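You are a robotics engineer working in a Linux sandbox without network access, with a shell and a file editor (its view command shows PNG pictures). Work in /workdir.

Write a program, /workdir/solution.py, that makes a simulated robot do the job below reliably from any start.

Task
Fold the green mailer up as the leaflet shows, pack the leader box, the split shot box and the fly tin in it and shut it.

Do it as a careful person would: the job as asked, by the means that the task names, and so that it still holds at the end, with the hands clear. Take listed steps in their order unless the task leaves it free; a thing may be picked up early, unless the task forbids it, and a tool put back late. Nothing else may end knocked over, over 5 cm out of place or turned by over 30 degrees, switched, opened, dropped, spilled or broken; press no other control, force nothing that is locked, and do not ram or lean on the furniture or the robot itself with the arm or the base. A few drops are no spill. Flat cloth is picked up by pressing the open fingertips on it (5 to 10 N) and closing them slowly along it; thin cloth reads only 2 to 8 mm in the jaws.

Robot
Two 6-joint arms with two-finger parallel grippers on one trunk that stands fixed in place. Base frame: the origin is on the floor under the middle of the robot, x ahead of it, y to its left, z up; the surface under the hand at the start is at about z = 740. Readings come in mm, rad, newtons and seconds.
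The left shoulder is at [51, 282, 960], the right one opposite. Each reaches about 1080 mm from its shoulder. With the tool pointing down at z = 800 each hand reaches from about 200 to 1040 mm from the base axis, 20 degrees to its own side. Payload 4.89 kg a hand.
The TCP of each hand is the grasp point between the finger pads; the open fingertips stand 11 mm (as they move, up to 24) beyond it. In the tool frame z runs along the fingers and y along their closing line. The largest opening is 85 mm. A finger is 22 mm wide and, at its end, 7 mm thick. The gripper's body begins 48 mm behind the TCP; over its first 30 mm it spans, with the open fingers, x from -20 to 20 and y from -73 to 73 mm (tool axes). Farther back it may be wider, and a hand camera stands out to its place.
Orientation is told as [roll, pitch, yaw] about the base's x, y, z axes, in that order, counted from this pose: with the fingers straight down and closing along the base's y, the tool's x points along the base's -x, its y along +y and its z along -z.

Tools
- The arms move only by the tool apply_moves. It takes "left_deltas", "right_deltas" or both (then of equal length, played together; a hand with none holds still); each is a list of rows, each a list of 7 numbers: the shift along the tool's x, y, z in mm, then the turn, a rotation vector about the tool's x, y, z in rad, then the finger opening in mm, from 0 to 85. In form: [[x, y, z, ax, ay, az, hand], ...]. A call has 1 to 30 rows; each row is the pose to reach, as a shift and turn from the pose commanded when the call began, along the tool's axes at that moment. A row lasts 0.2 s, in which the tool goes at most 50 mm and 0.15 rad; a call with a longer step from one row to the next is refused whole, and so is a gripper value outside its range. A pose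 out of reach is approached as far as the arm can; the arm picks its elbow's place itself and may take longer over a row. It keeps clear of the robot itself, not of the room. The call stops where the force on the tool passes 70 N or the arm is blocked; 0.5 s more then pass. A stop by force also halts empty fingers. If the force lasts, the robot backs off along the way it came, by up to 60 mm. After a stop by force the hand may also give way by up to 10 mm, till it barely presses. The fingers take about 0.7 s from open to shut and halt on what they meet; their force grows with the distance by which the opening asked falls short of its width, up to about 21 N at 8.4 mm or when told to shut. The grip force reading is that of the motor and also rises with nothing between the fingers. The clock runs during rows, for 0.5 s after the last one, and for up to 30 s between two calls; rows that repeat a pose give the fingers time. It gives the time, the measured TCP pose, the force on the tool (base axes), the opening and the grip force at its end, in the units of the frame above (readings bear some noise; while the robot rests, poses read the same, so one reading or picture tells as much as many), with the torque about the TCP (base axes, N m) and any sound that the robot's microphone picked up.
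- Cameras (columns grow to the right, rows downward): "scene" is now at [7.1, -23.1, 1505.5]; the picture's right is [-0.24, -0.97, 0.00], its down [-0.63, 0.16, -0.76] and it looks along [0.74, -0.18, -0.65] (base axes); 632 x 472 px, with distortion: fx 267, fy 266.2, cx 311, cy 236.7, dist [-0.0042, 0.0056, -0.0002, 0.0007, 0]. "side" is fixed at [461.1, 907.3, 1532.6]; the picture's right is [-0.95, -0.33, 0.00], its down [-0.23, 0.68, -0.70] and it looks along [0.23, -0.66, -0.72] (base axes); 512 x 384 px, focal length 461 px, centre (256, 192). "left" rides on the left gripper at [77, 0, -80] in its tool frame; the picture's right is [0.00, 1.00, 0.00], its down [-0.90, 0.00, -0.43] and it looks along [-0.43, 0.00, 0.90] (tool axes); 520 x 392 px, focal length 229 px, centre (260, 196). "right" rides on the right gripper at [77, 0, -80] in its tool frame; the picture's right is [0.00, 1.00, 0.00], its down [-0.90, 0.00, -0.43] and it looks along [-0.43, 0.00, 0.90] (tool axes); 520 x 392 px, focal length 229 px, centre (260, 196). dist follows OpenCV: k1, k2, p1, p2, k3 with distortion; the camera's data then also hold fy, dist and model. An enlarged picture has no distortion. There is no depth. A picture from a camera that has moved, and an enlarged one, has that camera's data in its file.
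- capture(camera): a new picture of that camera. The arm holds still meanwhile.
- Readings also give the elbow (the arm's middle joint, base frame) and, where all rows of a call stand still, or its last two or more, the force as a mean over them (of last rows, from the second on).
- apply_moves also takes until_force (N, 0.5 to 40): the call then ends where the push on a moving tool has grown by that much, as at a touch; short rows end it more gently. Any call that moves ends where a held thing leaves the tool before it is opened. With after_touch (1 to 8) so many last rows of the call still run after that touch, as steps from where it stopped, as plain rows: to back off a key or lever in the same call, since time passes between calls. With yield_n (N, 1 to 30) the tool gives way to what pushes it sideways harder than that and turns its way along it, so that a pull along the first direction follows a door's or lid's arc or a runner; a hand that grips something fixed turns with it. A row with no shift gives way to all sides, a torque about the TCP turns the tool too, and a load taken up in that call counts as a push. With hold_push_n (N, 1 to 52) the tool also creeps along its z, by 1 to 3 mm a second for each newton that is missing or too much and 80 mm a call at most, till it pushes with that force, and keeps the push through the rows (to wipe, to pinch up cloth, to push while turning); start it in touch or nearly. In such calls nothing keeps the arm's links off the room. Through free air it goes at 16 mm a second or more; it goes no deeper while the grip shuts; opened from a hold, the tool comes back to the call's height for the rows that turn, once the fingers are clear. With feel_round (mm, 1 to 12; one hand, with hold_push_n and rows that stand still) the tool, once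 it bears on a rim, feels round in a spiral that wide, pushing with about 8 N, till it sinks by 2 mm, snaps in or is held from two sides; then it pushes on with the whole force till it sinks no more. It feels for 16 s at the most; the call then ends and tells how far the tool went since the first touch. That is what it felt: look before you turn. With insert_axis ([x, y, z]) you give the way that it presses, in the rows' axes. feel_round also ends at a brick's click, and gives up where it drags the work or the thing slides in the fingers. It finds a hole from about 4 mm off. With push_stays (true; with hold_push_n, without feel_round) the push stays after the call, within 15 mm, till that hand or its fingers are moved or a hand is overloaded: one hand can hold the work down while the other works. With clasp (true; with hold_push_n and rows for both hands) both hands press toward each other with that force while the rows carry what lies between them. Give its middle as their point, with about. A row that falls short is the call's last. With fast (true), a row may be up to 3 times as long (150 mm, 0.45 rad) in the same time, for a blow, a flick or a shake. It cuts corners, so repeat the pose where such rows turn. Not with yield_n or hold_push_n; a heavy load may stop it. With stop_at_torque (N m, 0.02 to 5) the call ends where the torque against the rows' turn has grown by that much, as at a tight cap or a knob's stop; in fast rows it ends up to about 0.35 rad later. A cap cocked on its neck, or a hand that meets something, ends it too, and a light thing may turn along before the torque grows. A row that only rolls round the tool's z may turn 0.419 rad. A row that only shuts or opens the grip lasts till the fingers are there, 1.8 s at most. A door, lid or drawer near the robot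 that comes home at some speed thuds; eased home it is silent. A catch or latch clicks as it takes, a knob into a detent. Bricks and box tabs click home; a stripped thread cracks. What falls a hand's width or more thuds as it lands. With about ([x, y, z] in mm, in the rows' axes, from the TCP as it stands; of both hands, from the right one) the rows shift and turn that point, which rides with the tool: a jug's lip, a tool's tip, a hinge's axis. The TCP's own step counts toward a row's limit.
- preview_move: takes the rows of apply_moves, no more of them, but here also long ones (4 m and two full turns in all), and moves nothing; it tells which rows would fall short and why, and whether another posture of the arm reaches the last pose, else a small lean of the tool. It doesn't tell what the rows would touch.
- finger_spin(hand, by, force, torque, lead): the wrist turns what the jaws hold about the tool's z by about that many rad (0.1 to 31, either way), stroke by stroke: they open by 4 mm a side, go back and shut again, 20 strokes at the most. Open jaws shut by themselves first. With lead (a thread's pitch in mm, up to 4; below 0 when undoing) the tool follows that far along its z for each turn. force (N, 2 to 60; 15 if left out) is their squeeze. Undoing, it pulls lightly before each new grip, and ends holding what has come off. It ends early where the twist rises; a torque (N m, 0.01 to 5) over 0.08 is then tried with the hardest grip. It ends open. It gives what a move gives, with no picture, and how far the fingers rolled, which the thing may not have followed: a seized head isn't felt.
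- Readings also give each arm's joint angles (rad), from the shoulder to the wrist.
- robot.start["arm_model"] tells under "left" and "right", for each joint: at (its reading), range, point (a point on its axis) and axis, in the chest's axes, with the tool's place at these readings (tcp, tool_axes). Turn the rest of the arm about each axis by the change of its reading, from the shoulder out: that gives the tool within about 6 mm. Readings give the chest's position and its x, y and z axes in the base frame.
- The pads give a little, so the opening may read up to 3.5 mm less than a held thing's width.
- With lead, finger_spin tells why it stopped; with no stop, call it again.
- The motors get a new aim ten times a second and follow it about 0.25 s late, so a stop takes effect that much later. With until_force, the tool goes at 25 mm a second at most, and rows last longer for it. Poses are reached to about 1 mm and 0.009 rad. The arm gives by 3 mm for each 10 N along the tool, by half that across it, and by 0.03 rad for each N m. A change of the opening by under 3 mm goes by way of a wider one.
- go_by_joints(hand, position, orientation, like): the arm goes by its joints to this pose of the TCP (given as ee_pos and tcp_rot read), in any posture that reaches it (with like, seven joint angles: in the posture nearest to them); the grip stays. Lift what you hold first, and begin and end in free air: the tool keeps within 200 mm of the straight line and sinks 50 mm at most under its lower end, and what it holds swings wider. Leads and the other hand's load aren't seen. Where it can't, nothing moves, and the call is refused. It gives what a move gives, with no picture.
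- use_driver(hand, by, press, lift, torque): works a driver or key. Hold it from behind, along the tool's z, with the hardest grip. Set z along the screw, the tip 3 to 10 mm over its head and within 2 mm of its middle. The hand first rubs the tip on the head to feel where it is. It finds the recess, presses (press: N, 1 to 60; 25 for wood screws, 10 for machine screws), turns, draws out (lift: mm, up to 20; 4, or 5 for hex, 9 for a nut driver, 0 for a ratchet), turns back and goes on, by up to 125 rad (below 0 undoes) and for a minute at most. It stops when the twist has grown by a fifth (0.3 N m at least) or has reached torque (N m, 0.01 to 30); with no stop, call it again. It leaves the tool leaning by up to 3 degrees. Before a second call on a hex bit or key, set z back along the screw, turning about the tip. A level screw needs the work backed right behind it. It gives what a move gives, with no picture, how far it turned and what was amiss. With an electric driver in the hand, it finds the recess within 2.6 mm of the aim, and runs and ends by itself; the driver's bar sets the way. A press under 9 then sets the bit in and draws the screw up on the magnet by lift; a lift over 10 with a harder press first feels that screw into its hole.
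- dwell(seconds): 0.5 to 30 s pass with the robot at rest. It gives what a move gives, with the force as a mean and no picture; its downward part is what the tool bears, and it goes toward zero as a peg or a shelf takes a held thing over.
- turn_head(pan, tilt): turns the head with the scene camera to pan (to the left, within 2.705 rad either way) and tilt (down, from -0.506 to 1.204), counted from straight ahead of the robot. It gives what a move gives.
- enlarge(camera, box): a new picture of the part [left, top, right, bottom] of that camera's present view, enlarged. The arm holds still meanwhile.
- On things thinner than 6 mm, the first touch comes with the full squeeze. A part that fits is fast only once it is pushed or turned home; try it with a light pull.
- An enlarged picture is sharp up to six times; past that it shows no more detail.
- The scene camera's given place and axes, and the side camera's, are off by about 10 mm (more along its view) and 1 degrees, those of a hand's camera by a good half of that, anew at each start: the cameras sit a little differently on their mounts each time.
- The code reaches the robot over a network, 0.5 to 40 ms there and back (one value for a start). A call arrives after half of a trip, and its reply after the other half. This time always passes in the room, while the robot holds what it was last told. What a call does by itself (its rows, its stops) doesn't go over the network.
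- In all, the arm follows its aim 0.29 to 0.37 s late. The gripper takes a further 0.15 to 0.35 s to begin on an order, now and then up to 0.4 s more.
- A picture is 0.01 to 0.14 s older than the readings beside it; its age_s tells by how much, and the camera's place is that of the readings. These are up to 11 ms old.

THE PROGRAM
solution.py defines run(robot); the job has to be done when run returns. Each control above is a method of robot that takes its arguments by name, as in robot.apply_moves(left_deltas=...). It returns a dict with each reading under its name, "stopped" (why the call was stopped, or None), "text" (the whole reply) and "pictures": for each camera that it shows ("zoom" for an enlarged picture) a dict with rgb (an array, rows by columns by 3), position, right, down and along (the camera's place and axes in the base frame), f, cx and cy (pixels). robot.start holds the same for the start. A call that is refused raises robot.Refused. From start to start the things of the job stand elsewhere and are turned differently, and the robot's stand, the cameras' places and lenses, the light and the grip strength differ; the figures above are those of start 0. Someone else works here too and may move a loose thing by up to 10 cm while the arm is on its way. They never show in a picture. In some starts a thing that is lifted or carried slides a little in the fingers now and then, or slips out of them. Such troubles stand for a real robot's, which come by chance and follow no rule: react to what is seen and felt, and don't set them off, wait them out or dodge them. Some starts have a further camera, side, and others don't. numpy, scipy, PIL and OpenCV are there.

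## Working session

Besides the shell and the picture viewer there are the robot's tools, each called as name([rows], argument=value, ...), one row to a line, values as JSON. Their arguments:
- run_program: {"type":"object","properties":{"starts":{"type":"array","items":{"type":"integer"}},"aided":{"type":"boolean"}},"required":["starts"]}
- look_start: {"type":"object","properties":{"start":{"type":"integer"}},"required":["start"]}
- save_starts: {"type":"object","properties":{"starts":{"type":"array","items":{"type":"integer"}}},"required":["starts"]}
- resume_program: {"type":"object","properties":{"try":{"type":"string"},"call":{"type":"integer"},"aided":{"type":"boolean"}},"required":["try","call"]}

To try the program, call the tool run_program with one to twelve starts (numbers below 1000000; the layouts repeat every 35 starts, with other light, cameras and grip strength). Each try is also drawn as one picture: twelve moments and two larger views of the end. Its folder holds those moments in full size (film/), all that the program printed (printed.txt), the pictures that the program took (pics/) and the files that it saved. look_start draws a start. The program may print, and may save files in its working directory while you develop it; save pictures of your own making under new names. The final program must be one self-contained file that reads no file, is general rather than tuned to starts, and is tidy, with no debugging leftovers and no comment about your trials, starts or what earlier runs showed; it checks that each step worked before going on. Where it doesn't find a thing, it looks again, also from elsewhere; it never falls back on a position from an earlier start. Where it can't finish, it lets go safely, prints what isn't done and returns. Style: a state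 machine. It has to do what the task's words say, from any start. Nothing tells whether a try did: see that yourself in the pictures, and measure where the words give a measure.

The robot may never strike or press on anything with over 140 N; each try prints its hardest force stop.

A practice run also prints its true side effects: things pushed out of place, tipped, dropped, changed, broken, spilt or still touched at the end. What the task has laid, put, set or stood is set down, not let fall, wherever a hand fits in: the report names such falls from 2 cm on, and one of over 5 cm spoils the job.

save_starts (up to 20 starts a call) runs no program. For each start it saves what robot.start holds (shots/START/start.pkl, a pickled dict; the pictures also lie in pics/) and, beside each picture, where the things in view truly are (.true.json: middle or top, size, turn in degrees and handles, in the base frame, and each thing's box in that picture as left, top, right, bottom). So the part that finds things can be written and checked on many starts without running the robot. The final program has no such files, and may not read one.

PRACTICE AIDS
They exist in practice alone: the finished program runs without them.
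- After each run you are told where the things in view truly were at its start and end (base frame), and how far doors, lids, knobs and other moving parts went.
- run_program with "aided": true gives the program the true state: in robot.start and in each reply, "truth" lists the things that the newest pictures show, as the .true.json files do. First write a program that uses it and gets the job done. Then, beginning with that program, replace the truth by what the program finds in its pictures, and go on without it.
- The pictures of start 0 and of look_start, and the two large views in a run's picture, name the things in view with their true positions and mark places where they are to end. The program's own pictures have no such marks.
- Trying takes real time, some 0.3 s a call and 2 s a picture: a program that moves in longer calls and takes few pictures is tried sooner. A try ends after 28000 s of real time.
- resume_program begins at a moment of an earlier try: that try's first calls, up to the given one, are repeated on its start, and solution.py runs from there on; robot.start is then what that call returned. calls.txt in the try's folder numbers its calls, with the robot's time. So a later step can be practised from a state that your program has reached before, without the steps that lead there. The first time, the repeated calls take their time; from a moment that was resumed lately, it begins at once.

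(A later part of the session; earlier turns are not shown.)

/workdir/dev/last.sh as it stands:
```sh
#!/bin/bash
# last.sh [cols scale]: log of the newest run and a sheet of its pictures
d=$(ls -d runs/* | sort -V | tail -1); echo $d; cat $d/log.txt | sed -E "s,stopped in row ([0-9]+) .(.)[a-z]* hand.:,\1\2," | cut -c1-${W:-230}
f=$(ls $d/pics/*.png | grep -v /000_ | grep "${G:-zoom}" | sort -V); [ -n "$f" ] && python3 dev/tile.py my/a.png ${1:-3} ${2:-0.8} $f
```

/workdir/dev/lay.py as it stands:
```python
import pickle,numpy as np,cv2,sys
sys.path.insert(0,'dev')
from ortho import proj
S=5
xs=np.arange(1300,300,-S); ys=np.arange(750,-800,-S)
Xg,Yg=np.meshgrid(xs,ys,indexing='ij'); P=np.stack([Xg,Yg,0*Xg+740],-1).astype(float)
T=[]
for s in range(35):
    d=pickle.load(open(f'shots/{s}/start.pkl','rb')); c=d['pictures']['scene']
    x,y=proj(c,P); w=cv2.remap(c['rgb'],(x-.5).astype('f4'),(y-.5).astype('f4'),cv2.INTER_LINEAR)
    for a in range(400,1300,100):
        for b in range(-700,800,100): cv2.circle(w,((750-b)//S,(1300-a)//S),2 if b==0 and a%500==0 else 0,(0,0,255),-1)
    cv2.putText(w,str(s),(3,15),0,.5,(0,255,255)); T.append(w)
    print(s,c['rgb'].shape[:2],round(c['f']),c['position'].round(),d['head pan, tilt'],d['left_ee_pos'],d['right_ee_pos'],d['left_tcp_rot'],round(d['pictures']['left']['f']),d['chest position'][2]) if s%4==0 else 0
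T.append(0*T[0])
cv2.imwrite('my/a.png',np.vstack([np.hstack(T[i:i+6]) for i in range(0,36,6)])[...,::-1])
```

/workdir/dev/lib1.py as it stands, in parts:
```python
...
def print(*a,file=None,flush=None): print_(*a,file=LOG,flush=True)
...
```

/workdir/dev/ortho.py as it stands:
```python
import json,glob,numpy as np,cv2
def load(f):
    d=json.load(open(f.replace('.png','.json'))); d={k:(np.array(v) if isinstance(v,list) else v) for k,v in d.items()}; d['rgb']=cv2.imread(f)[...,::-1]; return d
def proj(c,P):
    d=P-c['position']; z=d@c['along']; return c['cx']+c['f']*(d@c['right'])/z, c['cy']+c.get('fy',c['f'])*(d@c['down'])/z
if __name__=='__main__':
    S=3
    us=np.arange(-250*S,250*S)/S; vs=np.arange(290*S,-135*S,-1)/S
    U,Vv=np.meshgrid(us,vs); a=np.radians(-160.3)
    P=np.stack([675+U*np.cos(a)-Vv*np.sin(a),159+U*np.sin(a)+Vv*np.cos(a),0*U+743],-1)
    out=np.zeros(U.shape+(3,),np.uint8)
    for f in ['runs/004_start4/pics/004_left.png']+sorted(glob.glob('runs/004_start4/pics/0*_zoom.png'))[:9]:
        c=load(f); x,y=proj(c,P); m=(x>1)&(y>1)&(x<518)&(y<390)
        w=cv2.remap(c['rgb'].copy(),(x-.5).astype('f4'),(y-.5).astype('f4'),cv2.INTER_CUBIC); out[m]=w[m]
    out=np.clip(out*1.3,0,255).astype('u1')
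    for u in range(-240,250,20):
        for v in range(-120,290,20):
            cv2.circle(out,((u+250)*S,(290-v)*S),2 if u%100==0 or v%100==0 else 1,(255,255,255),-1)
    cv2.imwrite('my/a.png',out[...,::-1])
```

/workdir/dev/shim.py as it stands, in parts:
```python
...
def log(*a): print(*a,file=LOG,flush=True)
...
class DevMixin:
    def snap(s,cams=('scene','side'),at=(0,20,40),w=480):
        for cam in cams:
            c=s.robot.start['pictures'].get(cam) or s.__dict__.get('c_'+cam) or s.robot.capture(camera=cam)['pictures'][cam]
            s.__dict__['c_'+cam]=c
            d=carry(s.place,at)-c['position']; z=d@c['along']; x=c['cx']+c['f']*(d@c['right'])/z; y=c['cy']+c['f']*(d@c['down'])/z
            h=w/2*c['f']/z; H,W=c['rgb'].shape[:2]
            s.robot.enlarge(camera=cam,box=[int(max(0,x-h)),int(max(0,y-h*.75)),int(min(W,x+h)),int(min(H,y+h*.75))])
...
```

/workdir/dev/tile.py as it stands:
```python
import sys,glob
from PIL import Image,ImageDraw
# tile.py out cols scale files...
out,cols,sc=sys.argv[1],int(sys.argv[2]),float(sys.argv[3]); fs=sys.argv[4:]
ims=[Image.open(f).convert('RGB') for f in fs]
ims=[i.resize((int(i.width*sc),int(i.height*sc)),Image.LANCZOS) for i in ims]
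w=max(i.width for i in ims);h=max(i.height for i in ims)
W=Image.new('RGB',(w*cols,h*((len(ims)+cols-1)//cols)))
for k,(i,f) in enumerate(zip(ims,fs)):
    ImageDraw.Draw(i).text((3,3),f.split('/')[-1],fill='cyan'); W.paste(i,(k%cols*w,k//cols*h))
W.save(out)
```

```bash
cd /workdir; dev/last.sh | awk '/^==/{p=($2~/roll|seat/)} p' | cut -c1-130; python3 - <<'EOF'
import json,pickle,glob,numpy as np
for s in range(35):
    T={}
    for f in glob.glob(f'shots/{s}/pics/*.true.json'):
        for t in json.load(open(f))['things']: T[t['name']]=t
    print(s,*[f"{n[:3]}({T[n]['centre'][0]:.0f},{T[n]['centre'][1]:.0f},{T[n]['yaw']:.0f})" if n in T else '-' for n in('green mailer','leader box','split shot box','fly tin')])
EOF
python3 dev/lay.py >/dev/null
```

```text
== roll_side right real 385
 83 t269 R(148,0,63.6)g60 | rbe=87 row=51
 84 t273 R(80,2,48.3)g40 fR(2,2,0) | F=85 rbe=90 riw=38 row=90 rwt=87
 85 t274 fL(-1,0,3) R(82,2,40.7)g36 | M=(709,-78,-95,0) rbe=89 riw=44 rwt=94 4r HELD
 86 t276 L(-34,2,3.5)g0 fL(-1,-7,30) R(81,-1,31.8)g37 | rbe=90 riw=46 rwt=96
 87 t280 | 
 88 t282 R(92,0,31.4)g17 fR(-3,4,5) | F=86 rbe=89 rfe=89 riw=91 row=89 rwt=79
 89 t284 R(94,0,29.1)g9 fR(3,-3,21) | F=85 M=(709,-77,-95,0) rbe=90 rfe=90 riw=100 row=90 rwt=81 heard: click
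 90 t286 | riw=98 rwt=83
 91 t289 R(93,1,86.3)g23 | rbe=89 rfe=89 riw=97
== seat_tab right real 425
 92 t292 R(96,-9,86.8)g0 | 
 93 t295 R(95,-9,65.3)g0 fR(2,-7,21) | rbe=90 rfe=90 riw=87 rwt=93
 94 t296 | riw=86
 95 t298 R(94,-8,86.6)g0 | rbe=89 rfe=89
 96 t301 R(221,-50,131.2)g0 | M=(710,-77,-95,0)
 97 t302 L(-34,2,12.4)g0 | 
== roll_side left real 508
 116 t359 L(-151,0,60.3)g60 | lfe=94 liw=28 low=52 lwt=54
 117 t363 L(-79,0,47.4)g40 | lbe=90 liw=44 low=90 lwt=82
 118 t365 L(-81,0,28.6)g36 | lbe=93 liw=54 lwt=93
 119 t369 | lbe=92
 120 t371 L(-92,-0,27.2)g14 fL(4,-1,3) | lbe=89 lfe=89 liw=100 low=89 lwt=73
 121 t373 L(-94,0,26.0)g10 fL(-6,-9,19) fR(1,1,20) | lbe=90 lfe=90 liw=103 low=90 lwt=77
 122 t375 | liw=101 lwt=80 heard: click
 123 t379 L(-94,-3,85.3)g24 | lfe=89 liw=100
== seat_tab left real 537
 124 t382 L(-95,-9,84.4)g0 | 
 125 t384 L(-95,-7,65.4)g0 fL(-1,-5,22) | liw=86 lwt=93
 126 t386 | 
 127 t387 L(-96,-9,84.6)g0 | 
 128 t390 L(-221,-51,128.5)g0 | 
 129 t391 R(34,5,16.0)g0 | 
{'B': 85, 'F': 85, 'lbe': 90, 'lfe': 89, 'liw': 86, 'llw': 1, 'low': 90, 'lwt': 93, 'lid': 1, 'rbe': 89, 'rfe': 89, 'riw': 87, 'rl
0 gre(633,69,-98) lea(667,-347,115) spl(759,-198,96) fly(543,287,-57)
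1 gre(739,-25,-82) lea(696,-384,115) spl(944,-184,8) fly(740,278,-171)
2 gre(805,-32,80) lea(713,-408,-128) spl(834,-323,2) fly(583,183,17)
3 gre(753,-4,141) lea(664,-339,14) spl(820,-250,-170) fly(723,216,-39)
4 gre(675,159,-160) lea(682,-210,10) spl(580,-143,-114) fly(709,431,128)
5 gre(765,-19,-124) lea(616,-345,-46) spl(894,-396,38) fly(668,283,-165)
6 gre(740,-78,-150) lea(604,-413,-26) spl(552,-302,162) fly(712,246,113)
7 gre(819,-82,146) lea(708,-434,-52) spl(891,-367,75) fly(674,174,63)
8 gre(692,40,-69) lea(747,-356,-46) spl(807,-257,-22) fly(688,438,-112)
9 gre(746,-3,-92) lea(547,-225,116) spl(800,-312,157) fly(534,261,149)
10 gre(653,-237,-43) lea(485,-360,27) spl(600,-468,31) fly(537,67,178)
11 gre(649,-63,-120) lea(724,-434,94) spl(629,-364,140) fly(753,302,-10)
12 gre(760,53,56) lea(643,-317,-18) spl(741,-194,-128) fly(715,374,127)
13 gre(684,-109,-145) lea(544,-482,-9) spl(786,-547,166) fly(535,153,-132)
14 gre(564,-38,-91) lea(702,-238,-26) spl(647,-340,49) fly(546,331,174)
15 gre(666,-58,-102) lea(815,-301,52) spl(925,-334,-27) fly(710,382,-134)
16 gre(701,-79,-95) lea(863,-352,107) spl(573,-371,-164) fly(615,174,-50)
17 gre(772,68,-140) lea(672,-310,75) spl(706,-165,-58) fly(710,320,-179)
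18 gre(732,24,-163) lea(728,-404,125) spl(891,-374,-62) fly(599,160,-34)
19 gre(777,-72,-57) lea(756,-331,151) spl(655,-242,-103) fly(861,244,-161)
20 gre(659,-28,-104) lea(701,-481,-141) spl(759,-265,-18) fly(783,213,15)
21 gre(758,-212,-65) lea(578,-313,80) spl(735,-455,26) fly(630,77,23)
22 gre(826,-21,58) lea(650,-374,104) spl(848,-363,-115) fly(874,404,45)
23 gre(631,25,-18) lea(725,-244,116) spl(831,-344,-173) fly(616,413,-51)
24 gre(544,1,-82) lea(688,-179,113) spl(504,-317,64) fly(630,387,-95)
25 gre(737,76,-151) lea(691,-220,150) spl(783,-254,-81) fly(677,246,-169)
26 gre(623,82,-70) lea(591,-262,134) spl(777,-183,29) fly(564,366,-126)
27 gre(610,52,-119) lea(916,-261,-6) spl(605,-205,146) fly(635,335,179)
28 gre(769,71,-170) lea(676,-364,-19) spl(915,-307,-163) fly(700,383,-41)
29 gre(740,-94,11) lea(705,-423,-18) spl(567,-308,-33) fly(573,261,-75)
30 gre(732,-120,33) lea(613,-334,64) spl(799,-376,60) fly(702,314,6)
31 gre(668,-9,-121) lea(682,-274,-162) spl(839,-326,90) fly(711,365,36)
32 gre(546,-46,-65) lea(558,-376,-11) spl(760,-236,-4) fly(776,227,-67)
33 gre(812,-54,37) lea(739,-436,46) spl(752,-327,67) fly(663,251,-17)
34 gre(676,68,-67) lea(643,-300,-21) spl(773,-311,-122) fly(642,392,78)
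```

View /workdir/my/a.png

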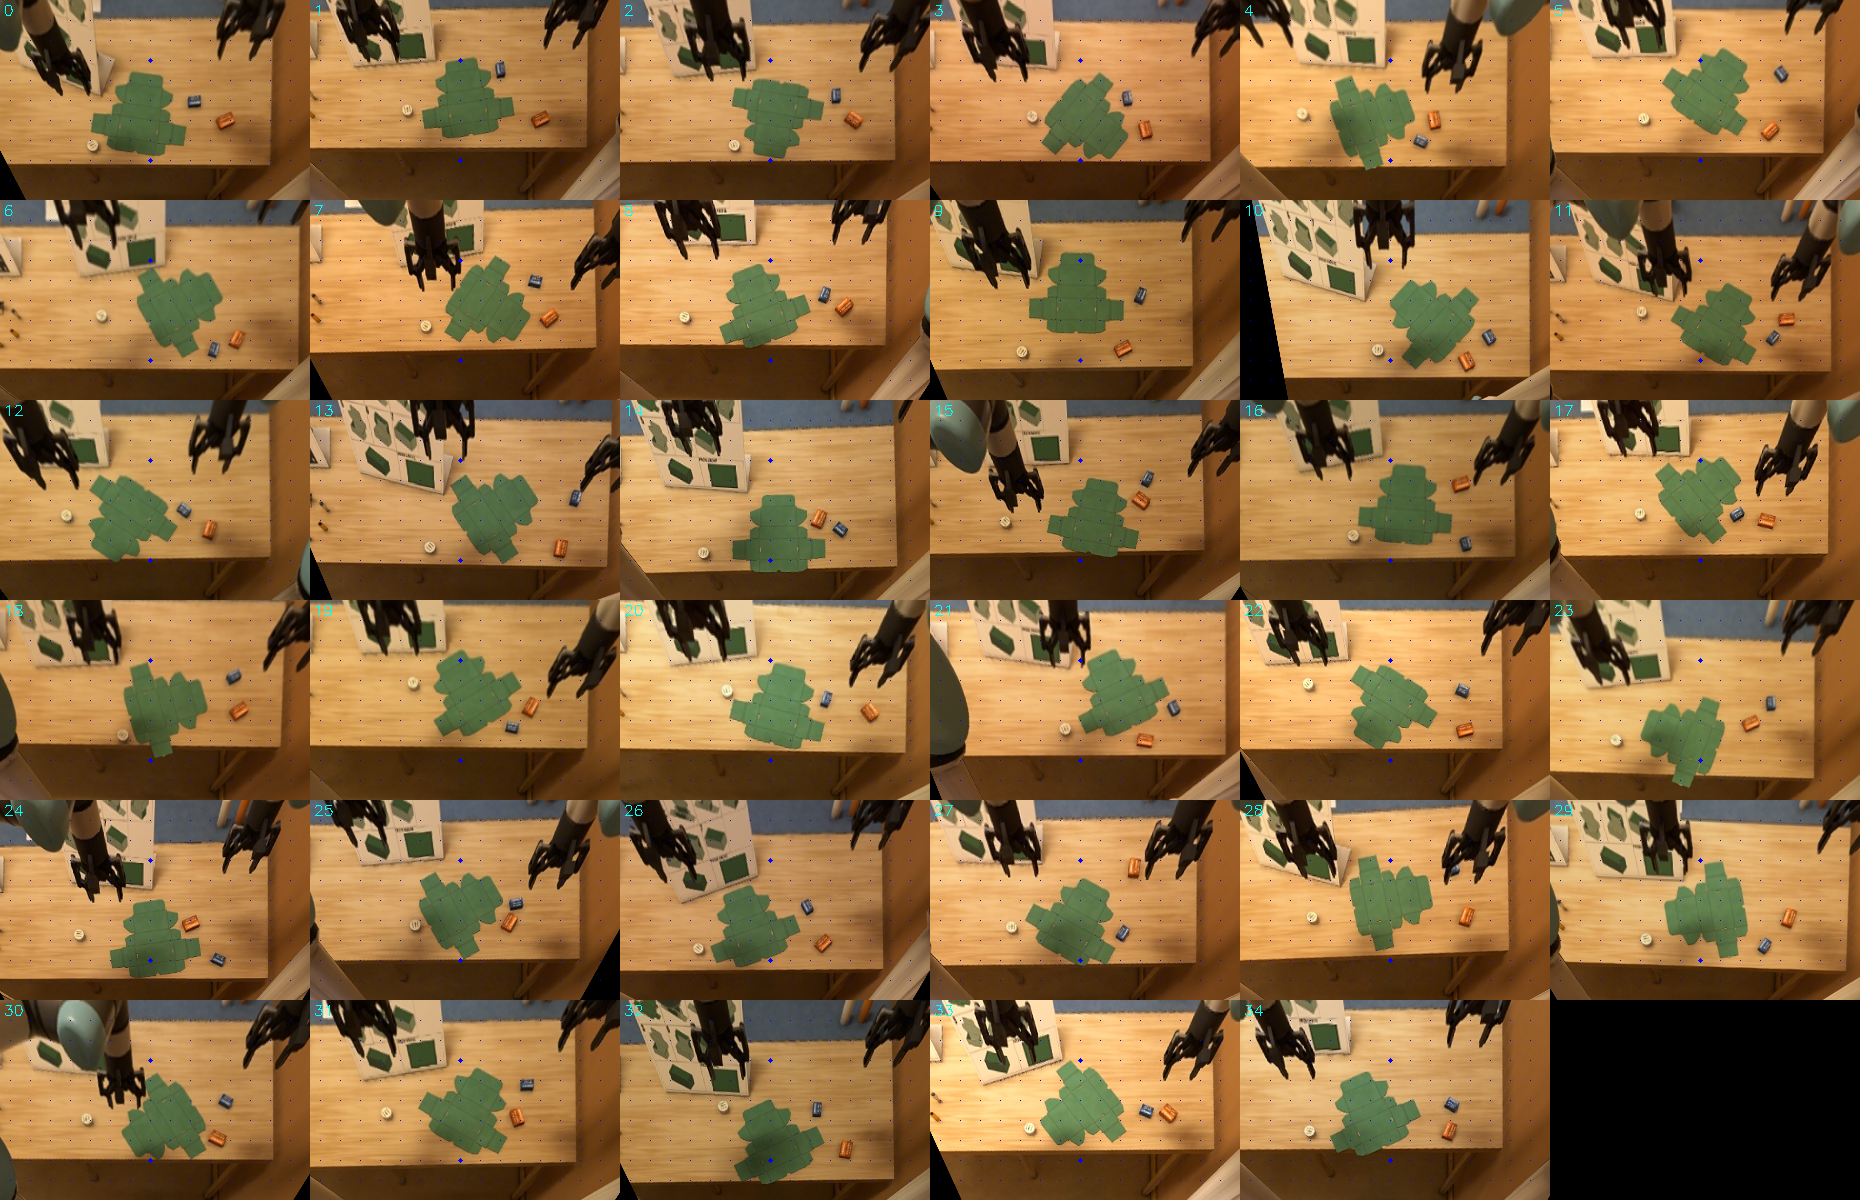

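```bash
cd /workdir; cat runs/026_start16/pics/107_scene.json | tr -d ' \n' | cut -c1-600; echo; cat runs/026_start16/pics/108_zoom.json | tr -d ' \n' | cut -c1-600; echo; cat dev/ortho.py | head -12; python3 - <<'EOF'
import pickle,json,sys,numpy as np,cv2
sys.path.insert(0,'dev')
exec(open('dev/p1_core.py').read())
img=np.full((700,1400,3),255,np.uint8)
for s in range(35):
    d=pickle.load(open(f'shots/{s}/start.pkl','rb'))
    for k,cam in enumerate(('scene','right','left')):
        c=d['pictures'][cam]; rgb=cv2.GaussianBlur(c['rgb'].astype('f4'),(0,0),.7)+4
        ch=np.log(rgb[...,[0,2]]/rgb[...,1:2])
        P=np.array([(x,y,740) for x in range(600,1000,15) for y in range(-500,500,15)])-c['position']; z=P@c['along']
        x=(c['cx']+c['f']*(P@c['right'])/z).astype(int); y=(c['cy']+c['f']*(P@c['down'])/z).astype(int); ok=(x>0)&(y>0)&(x<rgb.shape[1])&(y<rgb.shape[0])&(z>0)
        q=ch[y[ok],x[ok]]; br=rgb[y[ok],x[ok],0]; w=np.median(q[br>np.median(br)],0)
        if s%6==0: print(s,cam,w.round(2),np.median(br[br>np.median(br)]).round())
        T=json.load(open(f'shots/{s}/pics/000_{cam}.true.json'))['things']
        def dot(p,col): cv2.circle(img,(int(350+p[0]*300)+700*(k>0),int(450-p[1]*300)),0,col,-1)
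        for p in q[::12]: dot(p-w,(120,120,120))
        for t in T:
            col={'leader box':(0,100,255),'split shot box':(255,0,0),'fly tin':(200,0,200),'green mailer inside':(0,160,0)}.get(t['name'])
            if col:
                l,tp,r,b=t['box']; m=ch[max(0,(3*tp+b)//4):(tp+3*b)//4,max(0,(3*l+r)//4):(l+3*r)//4].reshape(-1,2)
                for p in m[::max(1,len(m)//60)]: dot(p-w,col)
for o in (0,700):
    for a in np.arange(-1,1.1,.25):
        cv2.putText(img,f'{a:g}',(o+int(350+a*300)-10,690),0,.4,(0,0,0)); cv2.putText(img,f'{a:g}',(o,int(450-a*300)),0,.4,(0,0,0))
cv2.imwrite('my/a.png',img)
EOF
```

```text
{"position":[3.2,-11.6,1495.5],"right":[-0.1308,-0.9914,0.0001],"down":[-0.7226,0.0952,-0.6847],"along":[0.6788,-0.0896,-0.7288],"f":283.1,"cx":311.0,"cy":236.7,"fy":282.2,"dist":[-0.0042,0.0056,-0.0002,0.0007,0],"model":"radial","age_s":0.024}

{"position":[3.2,-11.6,1495.5],"right":[-0.1308,-0.9914,0.0001],"down":[-0.7226,0.0952,-0.6847],"along":[0.6788,-0.0896,-0.7288],"f":1331.7,"cx":372.5,"cy":296.1,"age_s":0.021}

import json,glob,numpy as np,cv2
def load(f):
    d=json.load(open(f.replace('.png','.json'))); d={k:(np.array(v) if isinstance(v,list) else v) for k,v in d.items()}; d['rgb']=cv2.imread(f)[...,::-1]; return d
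def proj(c,P):
    d=P-c['position']; z=d@c['along']; return c['cx']+c['f']*(d@c['right'])/z, c['cy']+c.get('fy',c['f'])*(d@c['down'])/z
if __name__=='__main__':
    S=3
    us=np.arange(-250*S,250*S)/S; vs=np.arange(290*S,-135*S,-1)/S
    U,Vv=np.meshgrid(us,vs); a=np.radians(-160.3)
    P=np.stack([675+U*np.cos(a)-Vv*np.sin(a),159+U*np.sin(a)+Vv*np.cos(a),0*U+743],-1)
    out=np.zeros(U.shape+(3,),np.uint8)
    for f in ['runs/004_start4/pics/004_left.png']+sorted(glob.glob('runs/004_start4/pics/0*_zoom.png'))[:9]:
0 scene [ 0.3  -0.54] 196.0Traceback (most recent call last):
  File "<stdin>", line 20, in <module>
KeyError: 'box'
```

View /workdir/my/a.png

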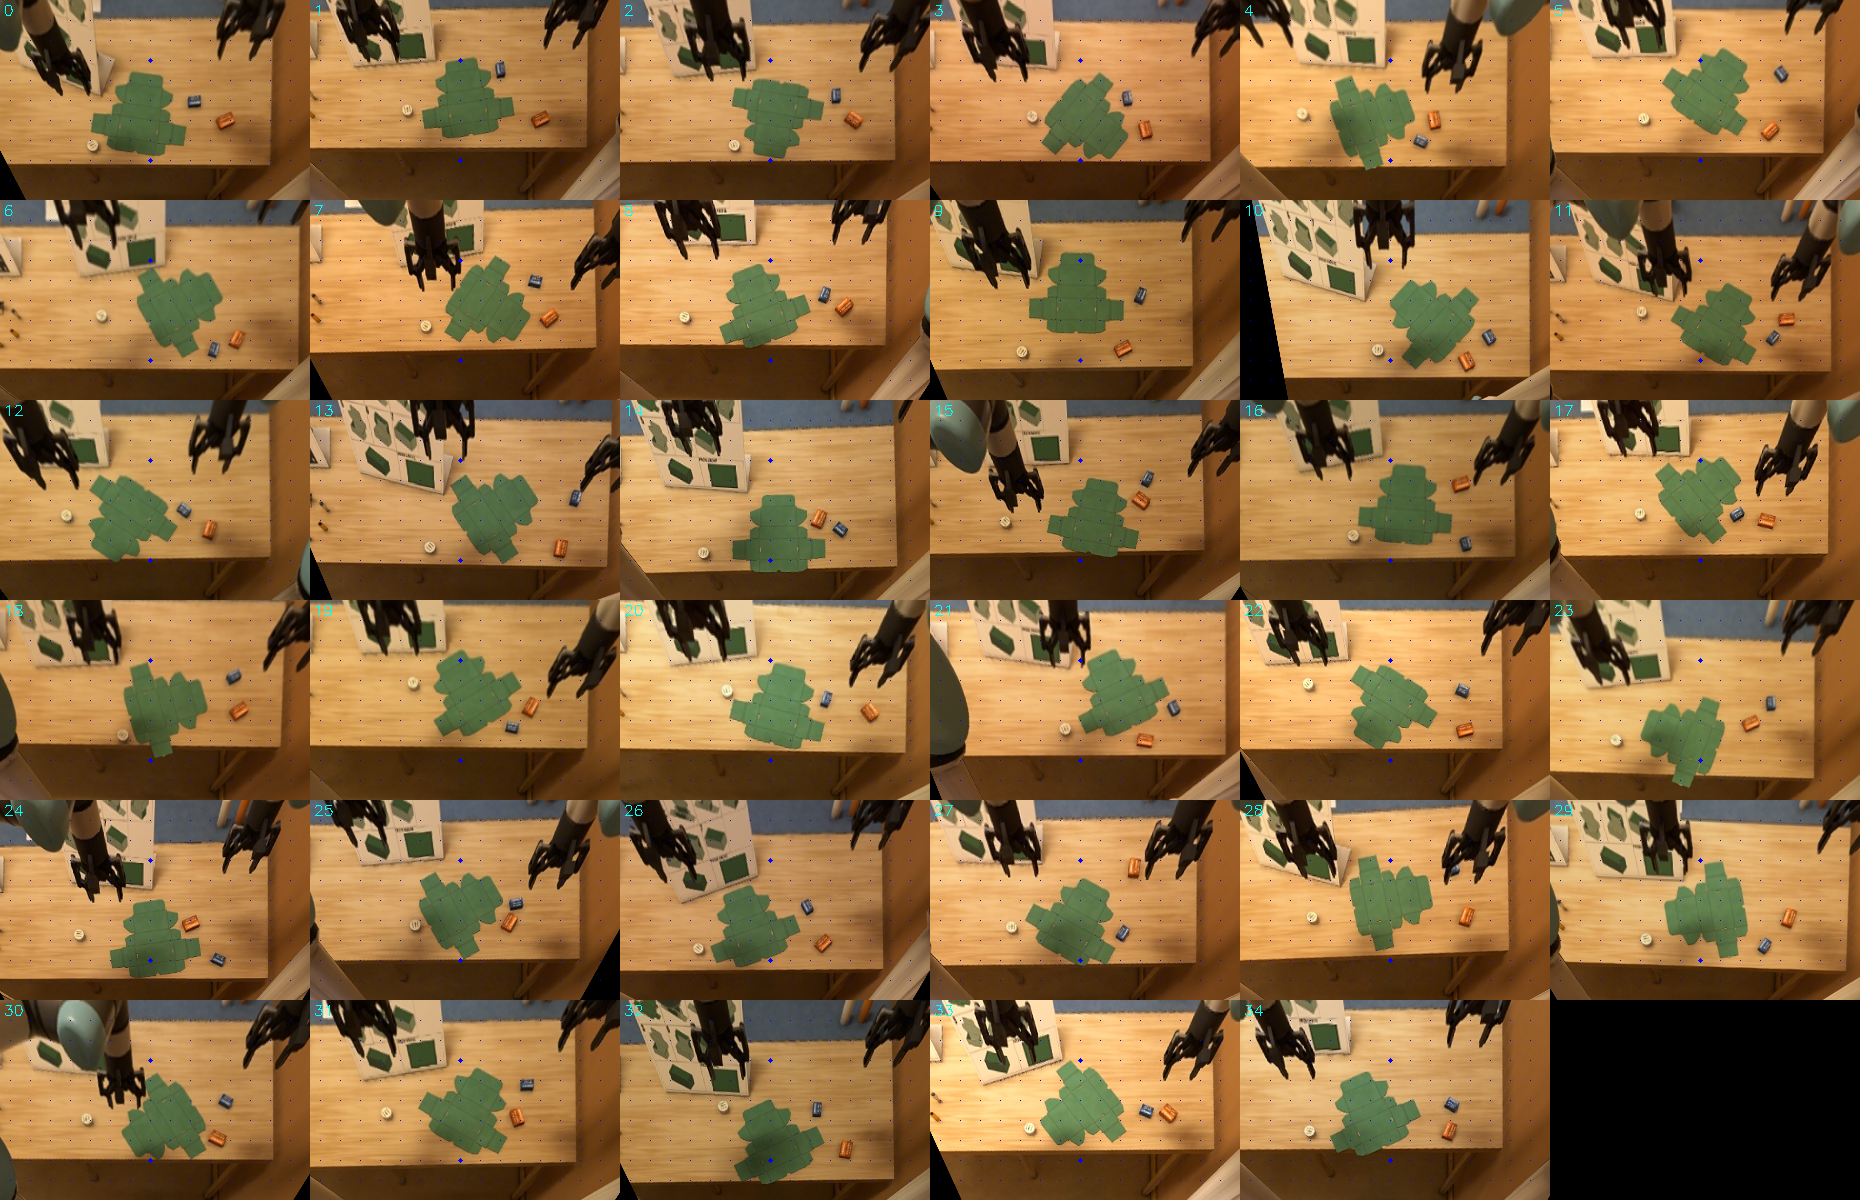

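```bash
cd /workdir; python3 - <<'EOF'
import pickle,json,sys,numpy as np,cv2
img=np.full((560,1200,3),255,np.uint8)
for s in range(35):
    d=pickle.load(open(f'shots/{s}/start.pkl','rb'))
    for k,cam in enumerate(('scene','right','left')):
        c=d['pictures'][cam]; rgb=cv2.GaussianBlur(c['rgb'].astype('f4'),(0,0),.7)+4
        ch=np.log(rgb[...,[0,2]]/rgb[...,1:2])
        def at(P):
            P=np.array(P)-c['position']; z=P@c['along']
            x=(c['cx']+c['f']*(P@c['right'])/z).astype(int); y=(c['cy']+c['f']*(P@c['down'])/z).astype(int); ok=(x>0)&(y>0)&(x<rgb.shape[1])&(y<rgb.shape[0])&(z>0)
            return ch[y[ok],x[ok]],rgb[y[ok],x[ok],0]
        q,br=at([(x,y,740) for x in range(600,1000,15) for y in range(-500,500,15)]); w=np.median(q[br>np.median(br)],0)
        if s%7==0: print(s,cam,w.round(2),np.median(br[br>np.median(br)]).round(),end='; ')
        T=json.load(open(f'shots/{s}/pics/000_{cam}.true.json'))['things']
        def dot(p,col): cv2.circle(img,(int(300+p[0]*250)+600*(k>0),int(330-p[1]*250)),0,col,-1)
        for p in q[::12]: dot(p-w,(150,150,150))
        for t in T:
            col={'leader box':(0,100,255),'split shot box':(255,0,0),'fly tin':(200,0,200),'green mailer':(0,160,0)}.get(t['name'])
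            if col:
                for p in at(np.array(t['centre'])+[(x,y,8) for x in range(-14,15,4) for y in range(-14,15,4)])[0]: dot(p-w,col)
for o in (0,600):
    for a in np.arange(-1,1.1,.25):
        cv2.putText(img,f'{a:g}',(o+int(300+a*250)-10,555),0,.4,(0,0,0)); cv2.putText(img,f'{a:g}',(o,int(330-a*250)),0,.4,(0,0,0))
cv2.imwrite('my/a.png',img)
EOF
```

```text
0 scene [ 0.3  -0.54] 196.0; 0 right [ 0.28 -0.53] 205.0; 0 left [ 0.29 -0.53] 239.0; 7 scene [ 0.33 -0.56] 231.0; 7 right [ 0.31 -0.53] 195.0; 7 left [ 0.27 -0.55] 228.0; 14 scene [ 0.25 -0.46] 217.0; 14 right [ 0.26 -0.46] 195.0; 14 left [ 0.26 -0.45] 226.0; 21 scene [ 0.27 -0.46] 241.0; 21 right [ 0.3 -0.5] 193.0; 21 left [ 0.3  -0.49] 207.0; 28 scene [ 0.3  -0.53] 232.0; 28 right [ 0.32 -0.53] 217.0; 28 left [ 0.28 -0.48] 229.0; 
```

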